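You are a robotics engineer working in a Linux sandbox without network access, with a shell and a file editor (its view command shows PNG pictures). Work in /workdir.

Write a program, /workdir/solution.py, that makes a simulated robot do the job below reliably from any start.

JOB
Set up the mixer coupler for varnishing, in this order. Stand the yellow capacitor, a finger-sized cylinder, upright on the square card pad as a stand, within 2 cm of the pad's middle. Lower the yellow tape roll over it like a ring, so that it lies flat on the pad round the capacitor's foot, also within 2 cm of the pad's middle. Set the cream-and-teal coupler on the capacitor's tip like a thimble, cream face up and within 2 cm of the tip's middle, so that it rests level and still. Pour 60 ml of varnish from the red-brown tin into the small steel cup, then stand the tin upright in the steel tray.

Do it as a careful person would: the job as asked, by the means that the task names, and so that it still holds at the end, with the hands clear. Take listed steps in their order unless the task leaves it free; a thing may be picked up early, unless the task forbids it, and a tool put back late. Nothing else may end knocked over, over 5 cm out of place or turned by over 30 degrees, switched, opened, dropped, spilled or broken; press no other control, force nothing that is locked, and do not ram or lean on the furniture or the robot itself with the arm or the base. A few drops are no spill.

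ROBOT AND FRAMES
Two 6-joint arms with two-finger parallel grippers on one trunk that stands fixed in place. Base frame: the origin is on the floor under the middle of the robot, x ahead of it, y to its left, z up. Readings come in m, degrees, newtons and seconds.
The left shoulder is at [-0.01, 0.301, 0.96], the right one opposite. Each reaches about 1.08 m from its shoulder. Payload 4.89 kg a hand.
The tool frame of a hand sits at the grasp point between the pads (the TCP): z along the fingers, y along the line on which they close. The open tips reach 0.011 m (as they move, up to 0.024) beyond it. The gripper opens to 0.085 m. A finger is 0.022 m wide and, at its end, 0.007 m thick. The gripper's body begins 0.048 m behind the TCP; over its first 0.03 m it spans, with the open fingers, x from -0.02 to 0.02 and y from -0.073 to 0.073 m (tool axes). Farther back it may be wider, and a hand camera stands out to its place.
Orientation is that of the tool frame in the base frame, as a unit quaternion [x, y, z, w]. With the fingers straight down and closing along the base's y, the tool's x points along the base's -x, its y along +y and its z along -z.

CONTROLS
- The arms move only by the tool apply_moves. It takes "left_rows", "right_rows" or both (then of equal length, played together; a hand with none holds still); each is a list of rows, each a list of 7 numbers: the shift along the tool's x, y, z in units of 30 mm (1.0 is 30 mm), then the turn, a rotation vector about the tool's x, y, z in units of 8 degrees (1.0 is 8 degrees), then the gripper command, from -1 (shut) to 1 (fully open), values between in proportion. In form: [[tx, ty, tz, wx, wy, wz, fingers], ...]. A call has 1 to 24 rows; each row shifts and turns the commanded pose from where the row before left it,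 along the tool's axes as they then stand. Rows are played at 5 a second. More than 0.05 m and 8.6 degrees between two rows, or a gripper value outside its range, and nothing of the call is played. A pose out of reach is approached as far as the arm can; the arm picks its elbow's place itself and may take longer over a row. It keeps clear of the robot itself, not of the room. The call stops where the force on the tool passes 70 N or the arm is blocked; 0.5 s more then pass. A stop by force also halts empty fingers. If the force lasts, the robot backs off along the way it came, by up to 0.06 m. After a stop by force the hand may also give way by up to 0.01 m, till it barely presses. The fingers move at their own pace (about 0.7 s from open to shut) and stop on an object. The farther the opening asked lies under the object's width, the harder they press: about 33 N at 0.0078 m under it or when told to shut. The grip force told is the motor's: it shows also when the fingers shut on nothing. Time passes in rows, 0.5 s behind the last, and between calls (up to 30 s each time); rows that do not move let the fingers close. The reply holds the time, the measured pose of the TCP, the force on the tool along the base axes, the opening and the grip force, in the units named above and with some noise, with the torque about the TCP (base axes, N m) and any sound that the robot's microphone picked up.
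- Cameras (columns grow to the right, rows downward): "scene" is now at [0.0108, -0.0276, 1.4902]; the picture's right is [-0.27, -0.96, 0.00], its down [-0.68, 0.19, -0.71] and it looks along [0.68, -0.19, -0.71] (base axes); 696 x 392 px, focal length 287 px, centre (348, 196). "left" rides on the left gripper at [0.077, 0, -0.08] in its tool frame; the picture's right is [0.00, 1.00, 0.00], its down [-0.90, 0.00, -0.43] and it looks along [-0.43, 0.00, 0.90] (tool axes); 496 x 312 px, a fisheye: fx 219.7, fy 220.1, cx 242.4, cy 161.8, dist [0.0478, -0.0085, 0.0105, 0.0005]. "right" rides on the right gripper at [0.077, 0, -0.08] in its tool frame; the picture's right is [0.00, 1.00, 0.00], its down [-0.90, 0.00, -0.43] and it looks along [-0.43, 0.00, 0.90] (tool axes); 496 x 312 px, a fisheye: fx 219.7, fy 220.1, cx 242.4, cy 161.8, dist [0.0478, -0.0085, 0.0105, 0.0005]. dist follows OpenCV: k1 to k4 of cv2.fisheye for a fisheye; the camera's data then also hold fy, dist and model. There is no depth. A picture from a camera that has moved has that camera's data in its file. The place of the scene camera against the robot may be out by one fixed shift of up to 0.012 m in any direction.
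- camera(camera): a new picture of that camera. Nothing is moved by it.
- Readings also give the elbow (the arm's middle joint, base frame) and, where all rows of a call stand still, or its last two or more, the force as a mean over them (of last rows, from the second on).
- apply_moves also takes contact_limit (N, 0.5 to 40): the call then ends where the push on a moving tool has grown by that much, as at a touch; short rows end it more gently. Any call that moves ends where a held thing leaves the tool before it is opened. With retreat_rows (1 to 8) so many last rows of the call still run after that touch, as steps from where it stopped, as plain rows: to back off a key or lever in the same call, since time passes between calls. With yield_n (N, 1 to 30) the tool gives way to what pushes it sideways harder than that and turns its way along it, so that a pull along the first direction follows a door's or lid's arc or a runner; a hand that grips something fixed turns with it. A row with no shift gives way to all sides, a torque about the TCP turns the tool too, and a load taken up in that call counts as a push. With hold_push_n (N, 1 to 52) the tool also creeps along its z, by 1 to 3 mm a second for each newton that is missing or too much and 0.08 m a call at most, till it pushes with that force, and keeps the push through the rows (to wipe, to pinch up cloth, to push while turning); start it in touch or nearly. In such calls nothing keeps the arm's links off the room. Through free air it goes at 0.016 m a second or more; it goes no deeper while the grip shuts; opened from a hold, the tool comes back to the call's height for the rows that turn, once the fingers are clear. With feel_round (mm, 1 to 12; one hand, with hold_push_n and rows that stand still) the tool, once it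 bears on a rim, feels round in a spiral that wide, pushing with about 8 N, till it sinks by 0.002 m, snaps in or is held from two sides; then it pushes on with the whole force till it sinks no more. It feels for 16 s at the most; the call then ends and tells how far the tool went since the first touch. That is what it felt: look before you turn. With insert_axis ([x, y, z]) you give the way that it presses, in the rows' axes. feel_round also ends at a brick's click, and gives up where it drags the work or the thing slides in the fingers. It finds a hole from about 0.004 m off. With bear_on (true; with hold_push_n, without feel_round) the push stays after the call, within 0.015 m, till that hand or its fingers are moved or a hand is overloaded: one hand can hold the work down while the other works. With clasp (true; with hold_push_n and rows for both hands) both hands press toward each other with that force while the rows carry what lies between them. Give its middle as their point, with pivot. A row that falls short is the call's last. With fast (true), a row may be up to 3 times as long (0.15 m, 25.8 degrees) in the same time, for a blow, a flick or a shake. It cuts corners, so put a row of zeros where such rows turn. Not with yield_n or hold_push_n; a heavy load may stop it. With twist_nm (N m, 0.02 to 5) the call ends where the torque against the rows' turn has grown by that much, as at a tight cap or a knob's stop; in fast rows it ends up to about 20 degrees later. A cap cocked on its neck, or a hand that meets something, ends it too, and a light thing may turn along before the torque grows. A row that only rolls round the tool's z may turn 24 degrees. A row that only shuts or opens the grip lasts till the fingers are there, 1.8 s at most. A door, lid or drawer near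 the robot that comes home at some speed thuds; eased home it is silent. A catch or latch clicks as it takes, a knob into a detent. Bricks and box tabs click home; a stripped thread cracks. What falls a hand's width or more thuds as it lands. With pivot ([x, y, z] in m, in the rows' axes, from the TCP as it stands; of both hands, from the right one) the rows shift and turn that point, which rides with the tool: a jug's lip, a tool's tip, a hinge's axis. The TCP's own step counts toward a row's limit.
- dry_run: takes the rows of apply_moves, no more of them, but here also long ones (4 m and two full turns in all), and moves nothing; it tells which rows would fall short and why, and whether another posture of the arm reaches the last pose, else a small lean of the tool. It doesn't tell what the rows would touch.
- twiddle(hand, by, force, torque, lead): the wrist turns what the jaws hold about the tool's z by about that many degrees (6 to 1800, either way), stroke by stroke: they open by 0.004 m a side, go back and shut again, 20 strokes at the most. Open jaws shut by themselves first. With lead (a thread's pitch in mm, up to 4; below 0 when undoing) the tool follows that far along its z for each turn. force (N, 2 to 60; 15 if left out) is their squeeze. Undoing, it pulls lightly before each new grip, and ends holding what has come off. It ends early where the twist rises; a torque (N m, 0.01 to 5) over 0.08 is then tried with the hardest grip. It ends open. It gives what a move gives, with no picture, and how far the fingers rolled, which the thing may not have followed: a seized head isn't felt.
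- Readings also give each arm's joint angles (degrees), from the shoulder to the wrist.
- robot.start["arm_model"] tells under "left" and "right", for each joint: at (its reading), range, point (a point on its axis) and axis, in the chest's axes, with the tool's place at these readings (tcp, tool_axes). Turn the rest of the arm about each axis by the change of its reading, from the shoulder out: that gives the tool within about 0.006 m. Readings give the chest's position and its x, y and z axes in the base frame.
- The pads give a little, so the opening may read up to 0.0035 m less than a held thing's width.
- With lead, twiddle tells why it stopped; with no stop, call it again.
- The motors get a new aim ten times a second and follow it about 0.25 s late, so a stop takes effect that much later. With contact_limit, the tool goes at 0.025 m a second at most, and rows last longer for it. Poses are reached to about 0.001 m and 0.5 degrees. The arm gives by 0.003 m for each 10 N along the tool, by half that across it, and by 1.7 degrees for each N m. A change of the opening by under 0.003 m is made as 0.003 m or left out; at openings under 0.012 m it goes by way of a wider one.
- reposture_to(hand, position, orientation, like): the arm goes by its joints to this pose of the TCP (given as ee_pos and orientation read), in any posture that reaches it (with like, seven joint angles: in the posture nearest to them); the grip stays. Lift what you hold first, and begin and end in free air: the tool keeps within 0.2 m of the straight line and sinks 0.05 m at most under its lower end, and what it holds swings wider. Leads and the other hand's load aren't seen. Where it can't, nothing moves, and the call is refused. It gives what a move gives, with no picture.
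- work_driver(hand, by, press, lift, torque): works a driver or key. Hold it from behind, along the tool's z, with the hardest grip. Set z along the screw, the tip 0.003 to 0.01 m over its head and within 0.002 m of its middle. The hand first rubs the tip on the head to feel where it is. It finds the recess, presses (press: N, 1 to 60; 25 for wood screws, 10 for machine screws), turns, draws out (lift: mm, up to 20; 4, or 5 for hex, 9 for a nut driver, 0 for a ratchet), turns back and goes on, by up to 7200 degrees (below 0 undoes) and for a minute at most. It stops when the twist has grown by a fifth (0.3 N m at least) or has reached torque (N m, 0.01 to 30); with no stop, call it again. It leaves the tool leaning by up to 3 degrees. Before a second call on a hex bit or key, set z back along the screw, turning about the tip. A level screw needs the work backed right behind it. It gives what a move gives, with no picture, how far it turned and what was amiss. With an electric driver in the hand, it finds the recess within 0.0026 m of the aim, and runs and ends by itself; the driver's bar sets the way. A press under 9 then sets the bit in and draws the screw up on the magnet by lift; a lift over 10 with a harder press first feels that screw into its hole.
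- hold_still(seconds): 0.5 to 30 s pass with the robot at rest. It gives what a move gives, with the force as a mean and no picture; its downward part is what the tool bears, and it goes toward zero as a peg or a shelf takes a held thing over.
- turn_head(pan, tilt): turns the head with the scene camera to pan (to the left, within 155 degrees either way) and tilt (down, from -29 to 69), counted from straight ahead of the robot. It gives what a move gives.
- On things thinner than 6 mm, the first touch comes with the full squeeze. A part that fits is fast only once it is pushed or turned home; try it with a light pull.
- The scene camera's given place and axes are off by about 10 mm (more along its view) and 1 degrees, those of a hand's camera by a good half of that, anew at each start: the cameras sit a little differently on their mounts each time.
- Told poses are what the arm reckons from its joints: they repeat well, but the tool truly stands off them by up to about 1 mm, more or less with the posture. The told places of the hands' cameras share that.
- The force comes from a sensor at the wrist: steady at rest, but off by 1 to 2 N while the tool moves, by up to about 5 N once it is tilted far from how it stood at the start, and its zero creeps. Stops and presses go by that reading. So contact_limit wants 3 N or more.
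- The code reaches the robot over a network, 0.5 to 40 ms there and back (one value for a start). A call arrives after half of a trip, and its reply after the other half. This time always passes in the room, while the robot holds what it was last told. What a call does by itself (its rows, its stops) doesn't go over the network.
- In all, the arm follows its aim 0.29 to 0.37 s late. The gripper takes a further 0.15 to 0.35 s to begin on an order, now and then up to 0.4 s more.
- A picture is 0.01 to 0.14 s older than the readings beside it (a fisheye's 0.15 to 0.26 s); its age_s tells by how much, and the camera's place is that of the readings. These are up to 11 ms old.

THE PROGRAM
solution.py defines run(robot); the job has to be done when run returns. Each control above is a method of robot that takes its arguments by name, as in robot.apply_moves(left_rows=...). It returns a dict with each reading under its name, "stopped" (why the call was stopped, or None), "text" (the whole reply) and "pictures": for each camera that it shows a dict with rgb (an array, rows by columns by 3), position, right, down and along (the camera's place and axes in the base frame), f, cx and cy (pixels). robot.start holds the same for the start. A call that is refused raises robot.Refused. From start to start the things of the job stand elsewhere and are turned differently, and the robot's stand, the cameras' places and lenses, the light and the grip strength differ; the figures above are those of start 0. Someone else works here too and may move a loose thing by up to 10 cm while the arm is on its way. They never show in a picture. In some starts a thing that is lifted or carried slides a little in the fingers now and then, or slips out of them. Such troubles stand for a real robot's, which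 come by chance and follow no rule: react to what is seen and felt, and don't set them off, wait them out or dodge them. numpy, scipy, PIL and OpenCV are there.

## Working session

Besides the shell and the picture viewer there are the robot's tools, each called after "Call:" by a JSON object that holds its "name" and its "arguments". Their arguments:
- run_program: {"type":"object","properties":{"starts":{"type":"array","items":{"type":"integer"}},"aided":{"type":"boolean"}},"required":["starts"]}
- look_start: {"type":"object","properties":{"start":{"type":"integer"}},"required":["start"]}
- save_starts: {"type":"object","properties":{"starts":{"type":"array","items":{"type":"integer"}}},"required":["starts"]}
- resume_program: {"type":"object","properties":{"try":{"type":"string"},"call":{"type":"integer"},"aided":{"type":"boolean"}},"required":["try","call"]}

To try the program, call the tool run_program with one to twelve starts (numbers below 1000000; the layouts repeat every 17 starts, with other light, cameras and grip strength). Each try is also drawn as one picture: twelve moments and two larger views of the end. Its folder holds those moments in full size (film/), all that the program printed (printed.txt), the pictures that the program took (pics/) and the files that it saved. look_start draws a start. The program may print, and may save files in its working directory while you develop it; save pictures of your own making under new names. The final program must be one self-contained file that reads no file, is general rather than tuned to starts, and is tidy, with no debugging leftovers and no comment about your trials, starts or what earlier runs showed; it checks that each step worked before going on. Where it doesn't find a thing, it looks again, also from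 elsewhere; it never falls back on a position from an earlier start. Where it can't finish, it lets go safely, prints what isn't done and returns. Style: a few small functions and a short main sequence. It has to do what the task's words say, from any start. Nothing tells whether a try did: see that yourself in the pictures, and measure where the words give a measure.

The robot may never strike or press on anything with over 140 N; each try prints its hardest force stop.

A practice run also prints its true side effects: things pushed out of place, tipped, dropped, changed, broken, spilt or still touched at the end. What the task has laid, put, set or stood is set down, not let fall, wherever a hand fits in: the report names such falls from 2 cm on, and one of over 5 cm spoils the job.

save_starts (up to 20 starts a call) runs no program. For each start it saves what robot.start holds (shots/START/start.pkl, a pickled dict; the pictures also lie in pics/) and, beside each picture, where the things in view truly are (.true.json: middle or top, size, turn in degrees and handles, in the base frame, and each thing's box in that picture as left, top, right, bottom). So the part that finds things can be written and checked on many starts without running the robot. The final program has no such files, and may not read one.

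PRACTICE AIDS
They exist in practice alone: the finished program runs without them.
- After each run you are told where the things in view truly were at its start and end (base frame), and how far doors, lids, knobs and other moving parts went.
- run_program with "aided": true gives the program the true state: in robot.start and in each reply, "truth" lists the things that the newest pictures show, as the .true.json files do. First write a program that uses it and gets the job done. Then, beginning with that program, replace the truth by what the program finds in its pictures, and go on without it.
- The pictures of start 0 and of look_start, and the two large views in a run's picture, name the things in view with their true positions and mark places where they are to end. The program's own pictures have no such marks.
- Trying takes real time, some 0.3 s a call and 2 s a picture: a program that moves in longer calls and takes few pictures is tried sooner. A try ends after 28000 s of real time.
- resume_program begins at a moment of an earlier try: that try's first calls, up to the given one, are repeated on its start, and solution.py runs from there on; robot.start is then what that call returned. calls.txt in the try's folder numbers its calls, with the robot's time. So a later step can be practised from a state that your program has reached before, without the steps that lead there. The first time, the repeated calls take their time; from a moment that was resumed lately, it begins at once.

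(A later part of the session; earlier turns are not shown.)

```bash
cd /workdir; ls -la . dev; cat dev/p1_head.py
```

```text
.:
total 56
drwxr-xr-x  8 agent agent  4096 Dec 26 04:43 .
drwxr-xr-x 22 root  root   4096 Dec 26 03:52 ..
drwxr-xr-x  2 agent agent  4096 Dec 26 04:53 __pycache__
drwxr-xr-x  2 agent agent  4096 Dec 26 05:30 dev
drwxr-xr-x  2 agent agent  4096 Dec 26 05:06 pics
drwxr-xr-x 17 agent agent  4096 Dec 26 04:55 runs
drwxr-xr-x 19 agent agent  4096 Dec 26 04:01 shots
-rw-r--r--  1 agent agent   762 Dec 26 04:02 show.py
-rw-r--r--  1 agent agent 19102 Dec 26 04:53 solution.py
drwxr-xr-x  3 agent agent  4096 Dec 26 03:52 start0

dev:
total 180
drwxr-xr-x 2 agent agent  4096 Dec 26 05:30 .
drwxr-xr-x 8 agent agent  4096 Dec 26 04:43 ..
-rw-r--r-- 1 agent agent 10293 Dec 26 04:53 aided1.py
-rw-r--r-- 1 agent agent  2338 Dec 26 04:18 base.py
-rw-r--r-- 1 agent agent  1357 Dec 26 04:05 cam.py
-rw-r--r-- 1 agent agent  1486 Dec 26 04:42 colours.py
-rw-r--r-- 1 agent agent  1278 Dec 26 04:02 e1.py
-rw-r--r-- 1 agent agent  1837 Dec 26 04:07 e2.py
-rw-r--r-- 1 agent agent  2321 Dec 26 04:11 e3.py
-rw-r--r-- 1 agent agent   724 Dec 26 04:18 e4.py
-rw-r--r-- 1 agent agent  1636 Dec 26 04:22 e5.py
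-rw-r--r-- 1 agent agent  2088 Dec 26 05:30 lib.py
-rw-r--r-- 1 agent agent  1118 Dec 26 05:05 logs.py
-rw-r--r-- 1 agent agent   543 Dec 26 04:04 mont.py
-rw-r--r-- 1 agent agent  2380 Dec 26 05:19 mounts.pkl
-rw-r--r-- 1 agent agent 11709 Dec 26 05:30 old_p2_see.py
-rw-r--r-- 1 agent agent  2071 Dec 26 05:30 p1_head.py
-rw-r--r-- 1 agent agent 11796 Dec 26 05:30 p2_see.py
-rw-r--r-- 1 agent agent  6207 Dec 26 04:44 p3_arm.py
-rw-r--r-- 1 agent agent   774 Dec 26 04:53 rec.py
-rw-r--r-- 1 agent agent  2050 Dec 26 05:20 t_cal.py
-rw-r--r-- 1 agent agent   750 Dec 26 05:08 t_col.py
-rw-r--r-- 1 agent agent   595 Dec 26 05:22 t_cup.py
-rw-r--r-- 1 agent agent   790 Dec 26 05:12 t_fit.py
-rw-r--r-- 1 agent agent   876 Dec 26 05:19 t_hand.py
-rw-r--r-- 1 agent agent  1705 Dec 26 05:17 t_loc.py
-rw-r--r-- 1 agent agent   200 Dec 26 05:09 t_mask.py
-rw-r--r-- 1 agent agent   449 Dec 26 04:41 t_plan.py
-rw-r--r-- 1 agent agent  2651 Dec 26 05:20 t_pool.py
-rw-r--r-- 1 agent agent  2247 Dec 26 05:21 t_pool2.py
-rw-r--r-- 1 agent agent  1466 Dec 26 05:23 t_pool3.py
-rw-r--r-- 1 agent agent   668 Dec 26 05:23 t_pool4.py
-rw-r--r-- 1 agent agent  1836 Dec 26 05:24 t_pool5.py
-rw-r--r-- 1 agent agent   753 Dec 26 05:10 t_search.py
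-rw-r--r-- 1 agent agent   380 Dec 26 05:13 t_shape.py
-rw-r--r-- 1 agent agent   596 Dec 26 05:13 t_shape2.py
-rw-r--r-- 1 agent agent   915 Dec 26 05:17 t_shape3.py
-rw-r--r-- 1 agent agent   341 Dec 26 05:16 t_shape4.py
"""Stack capacitor, tape roll and coupler on the card pad, pour 60 ml of varnish, put the tin in the tray.

Poses are 4 x 4 matrices in the base frame, lengths are in metres and angles in degrees. A thing's own
frame has its origin in the middle of its foot and z along its axis.
"""
from dataclasses import dataclass

import cv2
import numpy as np
from scipy.optimize import least_squares
from scipy.spatial.transform import Rotation

TABLE = 0.76
UP = np.array([0.0, 0.0, 1.0])
OPEN = 0.085


class Trouble(Exception):
    """A step did not work out."""


# ---------------------------------------------------------------- geometry

def shift(x=0.0, y=0.0, z=0.0):
    pose = np.eye(4)
    pose[:3, 3] = x, y, z
    return pose


def turn(x=0.0, y=0.0, z=0.0):
    """The pose turned by a rotation vector."""
    pose = np.eye(4)
    pose[:3, :3] = Rotation.from_rotvec([x, y, z], degrees=True).as_matrix()
    return pose


def nudged(pose, numbers):
    """A pose shifted and turned in its own frame."""
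    return pose @ shift(*numbers[:3]) @ turn(*numbers[3:6])


def rotvec(pose):
    return Rotation.from_matrix(pose[:3, :3]).as_rotvec(degrees=True)


def apply(pose, points):
    return np.asarray(points) @ pose[:3, :3].T + pose[:3, 3]


def bearing(vector):
    return np.degrees(np.arctan2(vector[1], vector[0]))


def tilt_of(pose):
    return np.degrees(np.arccos(np.clip(pose[2, 2], -1, 1)))


def ring(radius, height, count=48):
    angles = (np.arange(count) + 0.5) * 2 * np.pi / count
    return np.column_stack([radius * np.cos(angles), radius * np.sin(angles), np.full(count, height)])


def drum(radius, low, high, count=48):
    return np.vstack([ring(radius, low, count), ring(radius, high, count)])


def oblong(length, width, height):
    return np.array([[1, 1, 0], [-1, 1, 0], [-1, -1, 0], [1, -1, 0]]) * [length / 2, width / 2, 0] + height * UP


def leaning(lean):
    """The tool pointing down and, by lean, toward +x, with its camera on the upper side."""
    return turn(y=-lean) @ turn(x=180)


inv, norm = np.linalg.inv, np.linalg.norm
```

```bash
cd /workdir; cat dev/p2_see.py
```

```text
# ---------------------------------------------------------------- the things

@dataclass
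class Kind:
    """What a thing looks like and how it is held."""
    half: tuple         # radius, or half length and half width
    height: float
    turns: range        # turns about its axis from which to try its outline
    zones: list         # seen from above: (from, to, colour, least share), counted outward from its edge
    edges: list         # (corners of a convex part, the tone that is high inside it)
    hold: tuple = None  # the grip point's height on the thing and its z in the tool frame

    def outside(self, x, y):
        """How far places in the thing's frame lie outside its edge, seen from above."""
        if len(self.half) == 1:
            return np.hypot(x, y) - self.half[0]
        return np.maximum(abs(x) - self.half[0], abs(y) - self.half[1])

    def parts(self, pose):
        return [(apply(pose, corners), tone) for corners, tone in self.edges]


KINDS = {
    "capacitor": Kind((0.0133,), 0.052, range(1), [(-1, -0.002, "yellow", 1), (0.003, 0.012, "plain", 0.9)],
                      [(drum(0.0133, 0, 0.0515), "yellow")], (0.036, 0.008)),
    "tape": Kind((0.026,), 0.018, range(1),
                 [(-1, -0.012, "plain", 1), (-0.007, -0.001, "yellow", 0.7), (0.004, 0.012, "plain", 0.9)],
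                 [(drum(0.0261, 0, 0.018), "yellow"), (ring(0.0173, 0.018), "dark")], (0.0125, 0.015)),
    "coupler": Kind((0.024,), 0.026, range(0, 45, 15),
                    [(-1, -0.019, "dim", 0.7), (-0.012, -0.002, "cream", 1), (0.005, 0.013, "dim", 1)],
                    [(drum(0.0268, 0.023, 0.026, 8), "light"), (ring(0.0086, 0.026), "dark")], (0.023, 0.009)),
    "pad": Kind((0.041, 0.04), 0.003, range(0, 360, 15), [(-0.012, -0.003, "card", 1), (0.004, 0.012, "wood", 1)],
                [(np.array([[-42, 42, 3], [40, 42, 3], [44, -31, 3], [-45, -39, 3]]) / 1000, "light")]),
    "tin": Kind((0.0415,), 0.065, range(1),
                [(-1, -0.005, "yellow", 0.25), (-0.012, -0.002, "steel", 0.35), (-0.012, -0.002, "lining", 1),
                 (0.004, 0.012, "warm", 1)], [(drum(0.0427, 0.06, 0.065), "blue")], (0.043, 0.0)),
    "cup": Kind((0.031,), 0.045, range(1), [(-1, -0.003, "steel", 1), (0.005, 0.014, "warm", 0.9)],
                [(ring(0.031, 0.045), "grey")]),
    "tray": Kind((0.08, 0.11), 0.035, range(0, 180, 10), [(-1, -0.005, "steel", 1), (0.008, 0.025, "warm", 0.9)],
                 [(oblong(0.16, 0.22, 0.035), "grey")]),
}
BORE, FLOOR = 0.0405, 0.0025  # the tin's inner radius and the height of its floor


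# ---------------------------------------------------------------- seeing

def ramp(values, low, high):
    return np.clip((values - low) / (high - low), 0, 1)


def sample(image, pixels):
    pixels = pixels.astype(np.float32)
    return cv2.remap(image, pixels[..., 0], pixels[..., 1], cv2.INTER_LINEAR)


class View:
    """A hand camera's picture, its colours measured against the wood of the bench."""

    def __init__(self, picture, mount):
        self.picture, self.mount = picture, mount
        self.told = shift(*picture["position"])
        self.told[:3, :3] = np.column_stack([picture["right"], picture["down"], picture["along"]])
        logs = np.log(cv2.GaussianBlur(picture["rgb"].astype(np.float32), (0, 0), 0.6) + 6)
        r, g, b = logs.transpose(2, 0, 1)
        wood = (abs(r - g - 0.34) < 0.16) & (abs(g - b - 0.21) < 0.19) & (g > 3.7)
        r, g, b = (logs - np.median(logs[wood if wood.any() else g > 0], axis=0)).transpose(2, 0, 1)
        light = (np.exp(g) + np.exp(b)) / 2
        self.tones = {"yellow": np.exp(g) - 0.7 * np.exp(b), "light": light, "dark": -light, "wet": g - b,
                      "grey": 1.5 * (g - r), "blue": 1.3 * (b - (r + g) / 2), "glint": np.log(light) / 2}
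        warm, bright = ramp(r - g, -0.2, -0.12), ramp(g, 0.3, 0.55)
        yellow = ramp(g - b, 0.15, 0.28) * ramp(r - g, 0.1, 0)
        steel = (1 - warm) * ramp(g - b, 0.05, -0.03)
        self.colours = {"yellow": yellow, "plain": 1 - yellow, "dim": 1 - bright, "steel": steel, "warm": warm,
                        "cream": ramp(r - g, -0.17, -0.23) * bright * (1 - yellow), "lining": np.maximum(steel, yellow),
                        "card": ramp(r - g, -0.07, -0.15) * bright * (1 - yellow) * ramp(g - b, -0.06, 0),
                        "wood": warm * (1 - bright)}
        rows, columns = np.indices(g.shape)
        self.clear = np.float32((np.hypot(columns - picture["cx"], rows - picture["cy"]) < 240) & (rows < len(g) - 10))

    @property
    def camera(self):
        return self.told @ self.mount

    def pixels(self, points):
        """Where points of the base frame lie in the picture."""
        x, y, z = np.moveaxis(apply(inv(self.camera), points), -1, 0)
        off = np.hypot(x, y) + 1e-9
        angle = np.arctan2(off, z)
        bend = angle * np.polyval([*self.picture["dist"][::-1], 1], angle ** 2) / off
        return np.stack([self.picture["cx"] + self.picture["f"] * x * bend,
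                         self.picture["cy"] + self.picture["fy"] * y * bend], -1)

    def shows(self, points):
        """The share of the points that nothing of the hand hides."""
        return float(sample(self.clear, self.pixels(points)[None]).mean())

    def outline(self, corners, count=64):
        """Evenly spaced points round a convex body as the camera sees it, each as a blend of its corners."""
        seen = apply(inv(self.camera), corners)
        order = cv2.convexHull(np.float32(seen[:, :2] / np.maximum(seen[:, 2:], 1e-3)), returnPoints=False).ravel()
        order = np.append(order, order[0])
        rays = seen[order] / norm(seen[order], axis=1)[:, None]
        way = np.append(0, np.cumsum(norm(np.diff(rays, axis=0), axis=1)))
        stops = (np.arange(count) + 0.5) / count * way[-1]
        return np.column_stack([np.interp(stops, way, order == corner) for corner in range(len(corners))])

    def hide(self, corners):
        cv2.fillPoly(self.clear, [np.int32(self.pixels(self.outline(corners) @ corners).round())], 0)

    def edges(self, corners, tone, reach):
        """Look across a body's outline for its edge: (blends of corners, normals, pixels found, contrasts)."""
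        blends = self.outline(corners)
        pixels = self.pixels(blends @ corners)
        reach = max(2.0, reach * self.picture["f"] / norm(corners.mean(0) - self.camera[:3, 3]))
        along = np.roll(pixels, -1, 0) - np.roll(pixels, 1, 0)
        normals = along[:, ::-1] * [1, -1] / (norm(along, axis=1)[:, None] + 1e-9)
        steps = np.arange(-reach - 2, reach + 2.1, 0.25)
        lines = pixels[:, None] + steps[:, None] * normals[:, None]
        profiles = cv2.GaussianBlur(sample(self.tones[tone], lines), (7, 3), 0)
        drops, steps = profiles[:, :-12] - profiles[:, 12:], steps[7:-7]
        before, drop, after = drops[:, :-2], drops[:, 1:-1], drops[:, 2:]
        peaks = np.maximum(drop, 0) * (drop >= before) * (drop > after)
        best = np.arange(len(pixels)), (peaks * np.exp(-0.5 * (steps / reach) ** 2)).argmax(1)
        fine = np.clip((after - before)[best] / (2 * (2 * drop - before - after)[best] + 1e-9), -1, 1)
        found = pixels + (steps[best[1]] + 0.25 * fine)[:, None] * normals
        shown = sample(self.clear, pixels[None])[0] > 0.5
        return blends[shown], normals[shown], found[shown], peaks[best][shown]

    def likeness(self, kind, xs, ys, level):
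        """For a grid of places: how much the picture looks like the kind there (0..1), and how well it shows them."""
        def mean(image, zone):
            return cv2.filter2D(image, -1, np.float32(zone / zone.sum()), borderType=cv2.BORDER_CONSTANT)

        pixels = self.pixels(np.stack(np.meshgrid(xs, ys, [level + kind.height], indexing="ij"), -1)[:, :, 0])
        clear = sample(self.clear, pixels)
        colours = [sample(self.colours[zone[2]], pixels) * clear for zone in kind.zones]
        cells = int((norm(kind.half) + 0.025) / (xs[1] - xs[0]))
        x, y = (np.indices((2 * cells + 1,) * 2) - cells) * (xs[1] - xs[0])
        best = np.zeros_like(clear)
        for angle in np.radians(range(0, 180, 15) if len(kind.half) > 1 else [0]):
            outside = kind.outside(x * np.cos(angle) + y * np.sin(angle), y * np.cos(angle) - x * np.sin(angle))
            like = 1
            for (low, high, _, least), colour in zip(kind.zones, colours):
                zone = (low <= outside) & (outside <= high)
                like = like * ramp(mean(colour, zone) / np.maximum(mean(clear, zone), 0.3), 0.3 * least, least)
            best = np.maximum(best, like)
        return best, mean(clear, outside < 0.01)


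def fit(views, bodies, slack, reaches=(0.006, 0.003, 0, 0)):
    """Fit outlines to the edges in the views. bodies(numbers) lists (corners, tone); slack is each number's scale.

    Returns the numbers and the share of the outlines along which an edge was found.
    """
    def misses(scaled):
        parts = bodies(scaled * slack)
        return np.concatenate([((view.pixels(blends @ parts[part][0]) - found) * normals).sum(1)
                               for view, part, blends, normals, found, _ in marks])

    scaled, slack = np.zeros(len(slack)), np.array(slack)
    for reach in reaches:
        parts = bodies(scaled * slack)
        marks = [(view, part, *view.edges(*parts[part], reach)) for view in views for part in range(len(parts))]
        trust = ramp(np.concatenate([mark[-1] for mark in marks]), 0.03, 0.15)
        if len(trust) < 24 * len(views):
            return scaled * slack, 0.0
        scaled = least_squares(lambda trial: np.append(misses(trial) * trust, trial), scaled,
                               loss="cauchy", f_scale=0.5 + 250 * reach, xtol=1e-3, ftol=1e-4).x
    return scaled * slack, float(np.mean(trust * (abs(misses(scaled)) < 1)))


def refine(view, name, starts, slack=(0.01, 0.01, 0.0003, 0, 0, 20), reaches=(0.006, 0.003, 0, 0)):
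    """The pose, near one of the starts, at which the thing's outline fits best, and how well (0..1)."""
    kind = KINDS[name]
    slack = [*slack[:5], slack[5] * (len(kind.turns) > 1)]
    fits = [(start, *fit([view], lambda numbers: kind.parts(nudged(start, numbers)), slack, reaches)) for start in starts]
    start, numbers, share = max(fits, key=lambda result: result[2])
    return nudged(start, numbers), share


def locate(views, name, middle, reach, level=TABLE):
    """Search within reach of a middle for the thing, by its colours and then its outline: (pose, sureness 0..1)."""
    kind = KINDS[name]
    cell, rim = max(0.002, kind.half[0] / 14), norm(kind.half) + 0.025
    xs, ys = [np.arange(at - far - rim, at + far + rim, cell) for at, far in zip(middle, reach)]
    likes, weights = [], []
    for view in views:
        like, shown = view.likeness(kind, xs, ys, level)
        x, y, z = view.camera[:3, 3]
        likes.append(like)
        weights.append(ramp(shown, 0.4, 0.9) / (1 + ((xs[:, None] - x) ** 2 + (ys - y) ** 2) / (z - level) ** 2) ** 2)
    score = np.sum(np.multiply(likes, weights), 0) / (np.sum(weights, 0) + 0.03)
    score *= (abs(xs[:, None] - middle[0]) <= reach[0]) & (abs(ys - middle[1]) <= reach[1])
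    best = shift(*middle, level), 0.0
    for _ in range(6):
        row, column = np.unravel_index(score.argmax(), score.shape)
        if np.sqrt(score[row, column]) > max(best[1], 0.3):
            view = views[np.argmax([weight[row, column] for weight in weights])]
            pose, share = refine(view, name, [shift(xs[row], ys[column], level) @ turn(z=yaw) for yaw in kind.turns])
            best = max(best, (pose, share * np.sqrt(score[row, column])), key=lambda result: result[1])
        score *= np.hypot(xs[:, None] - xs[row], ys - ys[column]) > kind.half[0] + 0.01
    return best
```

```bash
cd /workdir; cat dev/p3_arm.py; cat dev/rec.py
```

```text
# ---------------------------------------------------------------- moving

# Balls (x, y, z, radius) in the tool frame that cover the open gripper and its camera.
HAND = np.array([[0, side * y, z, radius] for side in (-1, 1) for y, z, radius in
                 [(0.046, 0.0, 0.012), (0.048, -0.02, 0.014), (0.055, -0.042, 0.02), (0.055, -0.066, 0.022)]]
                + [[0, 0, -0.09, 0.042], [0, 0, -0.14, 0.045], [0, 0, -0.19, 0.045], [0.077, 0, -0.09, 0.035]])


class Arm:
    """One arm with its gripper and camera."""

    def __init__(self, robot, side, reading):
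        self.robot, self.side, self.reading = robot, side, reading
        self.aim, self.grip = self.pose, 1.0
        self.mount, self.calibrated = np.eye(4), False
        model = robot.start["arm_model"][side]
        points, across = np.array(model["point"]), np.array(model["axis"][1])
        self.base = points[0] + robot.start["chest position"]
        self.offset = (points[5] - points[0]) @ across
        self.span = sum(norm(np.cross(points[b] - points[a], across)) for a, b in [(1, 3), (3, 4)])
        self.wrist = norm(np.cross(points[6] - points[5], model["axis"][6]))
        self.length = abs((model["tcp"] - points[5]) @ model["axis"][6])

    def read(self, name):
        return np.array(self.reading[f"{self.side}_{name}"])

    @property
    def pose(self):
        pose = shift(*self.read("ee_pos"))
        pose[:3, :3] = Rotation.from_quat(self.read("orientation")).as_matrix()
        return pose

    def posture(self, pose):
        """At a tool pose: reach to spare, the arm's bearing, the last joint (0..360), the wrist joints' places."""
        last = pose[:3, 3] - self.length * pose[:3, 2]
        out = last - self.base
        pan = np.arctan2(out[1], out[0]) - np.arcsin(np.clip(self.offset / norm(out[:2]), -1, 1))
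        across = np.array([-np.sin(pan), np.cos(pan), 0])
        link = np.cross(pose[:3, 2], across)
        middle = last - self.wrist * link / norm(link)
        first = middle - self.offset * across
        roll = bearing(link @ pose[:3, :2]) % 360
        return self.span - norm(first - self.base), np.degrees(pan), roll, np.array([last, middle, first])

    def heading(self, pose):
        """Bearing of the tool's x, counted so that it does not wrap within the last joint's range."""
        _, pan, roll, _ = self.posture(pose)
        return pan + roll + (bearing(pose[:3, 1]) + 270 - pan - roll) % 360 - 180

    def reaches(self, pose):
        spare, _, roll, _ = self.posture(pose)
        return spare > 0.008 and 12 < roll < 348

    def balls(self, pose):
        """Balls (x, y, z, radius) that cover hand and wrist at a pose."""
        hand = np.column_stack([apply(pose, HAND[:, :3]), HAND[:, 3]])
        return np.vstack([hand, np.column_stack([self.posture(pose)[3], [0.06] * 3])])

    def between(self, start, end):
        """The way between two poses as a function of 0..1; it bends inward where the reach runs out."""
        first, last = self.heading(start), self.heading(end)
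        rest = turn(z=-first) @ start
        change = rotvec(inv(rest) @ turn(z=-last) @ end)

        def way(part):
            pose = turn(z=first + part * (last - first)) @ rest @ turn(*part * change)
            pose[:3, 3] = start[:3, 3] + part * (end[:3, 3] - start[:3, 3])
            for _ in range(3 if part < 1 else 0):
                spare, pan, _, _ = self.posture(pose)
                pose[:3, 3] -= max(0.0, 0.004 - spare) * turn(z=pan)[:3, 0]
            return pose
        return way

    def play(self, poses, **limits):
        """Run through the poses, one a row. Returns why the arm stopped early, or None."""
        for first in range(0, len(poses), 24):
            rows = []
            for pose in poses[first:first + 24]:
                step = inv(self.aim) @ pose
                rows.append([*(step[:3, 3] / 0.03).tolist(), *(rotvec(step) / 8).tolist(), self.grip])
                self.aim = pose
            self.reading = self.robot.apply_moves(**{f"{self.side}_rows": rows}, **limits)
            miss = inv(self.aim) @ self.pose
            if self.reading["stopped"] or norm(miss[:3, 3]) > 0.005 or norm(rotvec(miss)) > 2:
                self.aim = self.pose
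                return self.reading["stopped"] or "the arm fell short"
        return None

    def follow(self, way, step=0.045, twist=8.0):
        """Go along way(0..1) in calls that start and end softly, by at most step and twist a row."""
        marks = [way(part) for part in np.linspace(0, 1, 25)]
        moves = [inv(a) @ b for a, b in zip(marks, marks[1:])]
        rows = 12 * np.pi * max(max(norm(move[:3, 3]) / step, norm(rotvec(move)) / twist) for move in moves)
        calls = int(rows // 24) + 1
        eased = (1 - np.cos(np.linspace(0, np.pi, int(rows / calls) + 2)[1:])) / 2
        for call in range(calls):
            why = self.play([way((call + part) / calls) for part in eased])
            if why:
                raise Trouble(f"the {self.side} arm was stopped: {why}")

    def go(self, pose, **pace):
        self.follow(self.between(self.aim, pose), **pace)

    def go_exactly(self, pose, **pace):
        """Go to a pose and take out what the arm misses it by."""
        self.go(pose, **pace)
        for _ in range(2):
            miss = pose[:3, 3] - self.pose[:3, 3]
            if norm(miss) > 0.0005:
                self.go(shift(*miss) @ self.aim)

    def feel(self, way, step=0.004, force=4):
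        """Shift the tool by a vector till it touches something. Returns how much of the way was left."""
        end = self.aim[:3, 3] + way
        parts = np.linspace(0, 1, int(norm(way) / step) + 2)[1:]
        touched = self.play([shift(*part * np.array(way)) @ self.aim for part in parts], contact_limit=force)
        return norm(end - self.pose[:3, 3]) if touched else 0.0

    def jaws(self, width):
        """Drive the jaws to an opening. Returns the opening at which they stop."""
        self.grip = float(np.clip(2 * width / OPEN - 1, -1, 1))
        self.play([self.aim])
        return float(self.read("gripper_width"))

    def wait(self, seconds):
        self.reading = self.robot.hold_still(seconds=seconds)


# ---- development wrapper: records every call and reply
import pickle as _pickle, traceback as _tb
_job_run = run
class _Rec:
    def __init__(s, robot):
        s.robot, s.start, s.Refused, s.log, s.tag = robot, robot.start, robot.Refused, [('start', {}, robot.start, '')], ''
    def __getattr__(s, name):
        def call(**kw):
            r = getattr(s.robot, name)(**kw)
            s.log.append((name, kw, r, s.tag))
            return r
        return call
def run(robot):
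    rec = _Rec(robot)
    import contextlib
    try:
        with open('out.txt', 'w') as f, contextlib.redirect_stdout(f):
            _job_run(rec)
    except Exception:
        _tb.print_exc(file=__import__('sys').stdout)
    finally:
        _pickle.dump(rec.log, open('log.pkl', 'wb'))
```

```bash
cd /workdir; cat dev/aided1.py
```

```text
@dataclass
class Kind:
    radius: float
    height: float
    hold: tuple = None
    width: float = 0
KINDS = {'capacitor': Kind(.013,.052,(.036,.008),.0265), 'tape': Kind(.026,.018,(.0125,.015),.051), 'coupler': Kind(.026,.026,(.023,.009),.048),
         'pad': Kind(.056,.003), 'tin': Kind(.042,.065,(.043,0),.082), 'cup': Kind(.032,.045), 'tray': Kind(.136,.035)}
KEYS = {'capacitor':'fan capacitor','tape':'tape roll','coupler':'mixer coupler','pad':'card pad','tin':'varnish tin','cup':'oil cup','tray':'parts tray'}
def grip_pose(name, foot, az, lean):
    h, z = KINDS[name].hold
    return shift(*foot[:3] + h*UP) @ turn(z=az) @ leaning(lean) @ shift(z=-z)
def lifted(pose, h): return shift(z=h) @ pose

class Job:
    def __init__(s, robot):
        s.robot = robot; s.arms = [Arm(robot, side, robot.start) for side in ('left','right')]
        s.places = {}; s.tilt = {}; s.take(robot.start)
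    def take(s, r):
        for t in r['truth']:
            for n, k in KEYS.items():
                if k in t['name']:
                    s.places[n] = shift(*t['centre']) @ shift(z=-KINDS[n].height/2) @ turn(z=t['yaw']); s.tilt[n] = t['tilt']
    def look(s, arm, tag):
        s.robot.tag = tag
        old = {n: p.copy() for n, p in s.places.items()}
        r = s.robot.camera(camera=arm.side); s.take(r)
        for n in old:
            d = norm(old[n][:3,3]-s.places[n][:3,3])
            if d > .004 and n != getattr(s, 'held', None): print('   MOVED', n, round(d,3), 'at', tag, arm.reading['time'])
    def foot(s, n): return s.places[n][:3,3]
    def gap(s, balls, skip):
        gaps = [1.0]
        for n, pl in s.places.items():
            if n in skip: continue
            x, y, z = apply(inv(pl), balls[:,:3]).T
            out = np.hypot(np.maximum(abs(x)-.08,0), np.maximum(abs(y)-.11,0)) if n == 'tray' else np.maximum(np.hypot(x,y)-KINDS[n].radius,0)
            gaps.append((np.hypot(out, np.maximum(z-KINDS[n].height,0))-balls[:,3]).min())
        return min(gaps)
    def cost(s, arm, poses, skip):
        if not all(arm.reaches(p) for p in poses): return np.inf
        balls = np.vstack([arm.balls(p) for p in poses])
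        gap = s.gap(balls, skip)
        spare = min(arm.posture(p)[0] for p in poses)
        back = (balls[:,0]+balls[:,3])[balls[:,2]-balls[:,3] < TABLE+.17].max(initial=0)
        return 300*max(0,.025-gap) + 30*max(0,.05-spare) + 20*max(0, back-.93) + abs(arm.heading(poses[0])-arm.heading(arm.aim))/360
    def best_grip(s, arm, name, foot, lean, skip, azs=range(0,360,10)):
        return min(((s.cost(arm, [g, lifted(g,.1)], skip), az) for az in azs for g in [grip_pose(name, foot, az, lean)]))
    def azs(s, name):
        return bearing(s.places[name][:3,0]) + 22.5 + np.arange(8)*45 if name == 'coupler' else range(0,360,10)
    def park(s, arm):
        s.rise(arm)
        arm.go(shift(.48, .55*np.sign(arm.base[1]), 1.1) @ turn(z=180) @ leaning(0), step=.045, twist=8)
    def rise(s, arm, z=.9):
        if arm.aim[2,3] < z-.005: arm.go(lifted(arm.aim, z-arm.aim[2,3]))
    def use(s, arm):
        for o in s.arms:
            if o is not arm and abs(o.aim[1,3]-.55*np.sign(o.base[1]))+abs(o.aim[0,3]-.48) > .02: s.park(o)
    def survey(s):
        for arm in s.arms:
            sign = np.sign(arm.base[1])
            s.use(arm) if arm.side == 'right' else s.park(s.arms[1])
            for x, y in [(.6,0),(.72,.12),(.74,.3),(.74,.5),(.56,.45)]:
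                arm.go(shift(x, sign*y, 1.08) @ turn(z=180) @ leaning(0), step=.045); s.look(arm, 'survey')
    def calibrate(s, arm, name):
        if arm.calibrated: return
        top = s.foot(name) + KINDS[name].height*UP
        for lean in (0, 15, 30, 45):
            axis = shift(*top) @ turn(z=bearing(top-arm.base)) @ leaning(lean)
            views = [axis @ turn(z=-roll) @ shift(x, y, -d) for roll, x, y, d in
                     [(180,0,0,.17),(290,0,0,.17),(290,0,0,.08),(180,-.05,.05,.07),(180,.03,-.04,.08),(70,0,0,.08),(70,-.04,0,.14)]]
            if all(arm.reaches(v) for v in views): break
        print('calib', arm.side, name, lean, [round(s.gap(arm.balls(v), ()),3) for v in views], [arm.reaches(v) for v in views])
        for v in views:
            if arm.reaches(v) and s.gap(arm.balls(v), ()) > .01:
                arm.go(v, step=.045, twist=8); s.look(arm, 'calib '+name)
        arm.calibrated = True
    def pick(s, arm, name, lean):
        s.use(arm); s.rise(arm); s.calibrate(arm, name); s.rise(arm)
        back = .032 if name == 'tin' else 0
        for _ in range(4):
            foot = s.foot(name).copy()
            c, az = s.best_grip(arm, name, foot, lean, [name], s.azs(name))
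            g = grip_pose(name, foot, az, lean); way = turn(z=az)[:3,0]*back
            print('pick', name, arm.side, lean, round(c,2), round(az), np.round(arm.posture(g)[:3],3))
            arm.go(shift(*(.07*UP-way)) @ g); s.look(arm, 'hover '+name)
            if norm(foot-s.foot(name)) < .003: break
            s.rise(arm)
        arm.go_exactly(shift(*(.04*UP-way)) @ g)
        left = arm.feel(-.04*UP, step=.006)
        if back:
            arm.go_exactly(shift(*-way) @ g); s.look(arm, 'behind '+name)
            left += arm.feel(way)
        s.look(arm, 'around '+name)
        print('  left', left, 'miss', np.round((arm.pose-g)[:3,3]*1000,1))
        w = arm.jaws(0); s.held = name
        if name == 'tin':
            ws = [w]; base = arm.aim.copy(); c = s.foot(name)*[1,1,0]
            sg = 1 if arm.posture(base)[2] < 180 else -1
            def regrip(a):
                arm.jaws(OPEN); arm.go(shift(*c) @ turn(z=a) @ shift(*-c) @ base, twist=4); return arm.jaws(0)
            for a in (7.5, 15, 22.5): ws.append(regrip(sg*a))
            print('  widths', ws, 'yaw', bearing(s.places[name][:3,0]), az, sg)
            ph = np.angle(np.sum(-np.array(ws)*np.exp(2j*np.pi*np.arange(4)/4)))/2/np.pi*30 % 30
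            w = regrip(sg*ph); print('  phase', ph, w)
        s.look(arm, 'gripped '+name)
        s.inhand = inv(arm.pose) @ s.places[name]
        print('  width', w, arm.read('grip_force'))
        arm.go(lifted(arm.aim, .095), step=.03); s.report(arm, name, 'lifted')
    def report(s, arm, name, tag):
        s.look(arm, f'{tag} {name}')
        now = inv(arm.pose) @ (s.foot(name)+KINDS[name].height/2*UP).tolist().__add__([1])
        was = s.inhand @ [0,0,KINDS[name].height/2,1]
        print(f'  {tag}', arm.reading['time'], 'slid', np.round((now-was)[:3]*1000), 'tilt', s.tilt[name], 'w', arm.read('gripper_width'), arm.read('grip_force'))
    def place(s, arm, name, on, dz, lean, skip):
        for _ in range(3):
            foot = s.foot(on) + dz*UP
            c, az = s.best_grip(arm, name, foot, lean, skip)
            g = grip_pose(name, foot, az, lean)
            print('place', name, round(c,2), round(az), np.round(arm.posture(g)[:3],3))
            hover = lifted(g, TABLE+.085-foot[2])
            arm.go(shift(*-turn(z=az)[:3,0]*(.04 if name != 'tin' else .06)) @ hover, step=.03); s.report(arm, name, 'near')
            if norm(foot - s.foot(on) - dz*UP) < .003: break
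        arm.go_exactly(hover, step=.03); s.report(arm, name, 'over')
        if name != 'coupler': arm.go_exactly(lifted(g, .06 if name == 'tape' else .02))
        left = arm.feel((g[2,3]-arm.aim[2,3]-.008)*UP)
        print('  left', left, 'miss', np.round((arm.pose-g)[:3,3]*1000,1)); s.report(arm, name, 'down')
        arm.jaws(OPEN)
        if name == 'tin': arm.go(shift(*-turn(z=az)[:3,0]*.032) @ arm.aim, step=.01)
        arm.go(lifted(arm.aim, .07)); s.look(arm, 'placed '+name); s.held = None
    def stack(s, name, on, dz, skip):
        opts = [(s.best_grip(a, name, s.foot(name), lean, [name], s.azs(name))[0] + s.best_grip(a, name, s.foot(on)+dz*UP, lean, skip)[0] + lean/30 + (not a.calibrated), i, lean) for i, a in enumerate(s.arms) for lean in (25, 40)]
        print(name, np.round(opts,1).tolist())
        _, i, lean = min(opts); arm = s.arms[i]
        s.pick(arm, name, lean); s.place(arm, name, on, dz, lean, skip)
    def pour_pose(s, az, skew, th):
        t = np.radians(max(th,1)); h = min((0.009+0.02*np.cos(t))/np.sin(t), 0.014+0.065*np.cos(t))
        tin = shift(*s.foot('cup') + (.045+h)*UP) @ turn(z=az) @ shift(x=-.012) @ turn(y=th) @ shift(-.042,0,-.065)
        return tin @ grip_pose('tin', np.zeros(3), skew, 45)
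    def best_pour(s, arm):
        return min((s.cost(arm, [s.pour_pose(az, k, th) for th in (0,25,45,60,80)], ['tin','cup']) + abs(k)/20, az, k) for az in range(0,360,15) for k in (0,-20,20,-40,40))
    def pour(s):
        opts = [(s.best_grip(a,'tin',s.foot('tin'),45,['tin'])[0] + s.best_pour(a)[0] + s.best_grip(a,'tin',s.foot('tray'),45,['tin','tray'])[0], i) for i, a in enumerate(s.arms)]
        print('tin', opts); arm = s.arms[min(opts)[1]]
        s.use(arm); s.rise(arm)
        c, az, k = s.best_pour(arm)
        s.pick(arm, 'tin', 45)
        for _ in range(3):
            cup = s.foot('cup').copy()
            c, az, k = s.best_pour(arm); print('pour', c, az, k)
            p0 = s.pour_pose(az, k, 0)
            arm.go(shift(*(-turn(z=az)[:3,0]*.03+.03*UP)) @ p0, step=.03, twist=6); s.report(arm, 'tin', 'cupnear')
            if norm(cup-s.foot('cup')) < .003: break
        arm.go(p0, step=.01); s.report(arm, 'tin', 'pour0')
        last = 0
        for th in (20, 35, 42, 48, 54, 59, 63):
            arm.follow(lambda f: s.pour_pose(az, k, last+f*(th-last)), twist=3 if th < 40 else 1.2); last = th
            arm.wait(1.5); s.report(arm, 'tin', f'pour{th}')
        for th in (45, 0):
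            arm.follow(lambda f: s.pour_pose(az, k, last+f*(th-last)), twist=4); last = th
            arm.wait(1); s.report(arm, 'tin', f'back{th}')
        s.rise(arm, .89)
        s.place(arm, 'tin', 'tray', .003, 45, ['tin','tray'])
        s.rise(arm)
        c, az = s.best_grip(arm, 'tin', s.foot('cup')+.03*UP, 25, ['cup'])
        for b in (0, .1):
            arm.go(shift(*(-turn(z=az)[:3,0]*b+.06*UP)) @ grip_pose('tin', s.foot('cup'), az, 25)); s.look(arm, 'cupend')
        s.park(arm)
def run(robot):
    j = Job(robot); j.survey()
    j.stack('capacitor','pad',.003,['capacitor','pad'])
    j.stack('tape','capacitor',0,['capacitor','pad','tape'])
    j.stack('coupler','capacitor',.052,['capacitor','pad','tape','coupler'])
    j.pour()
```

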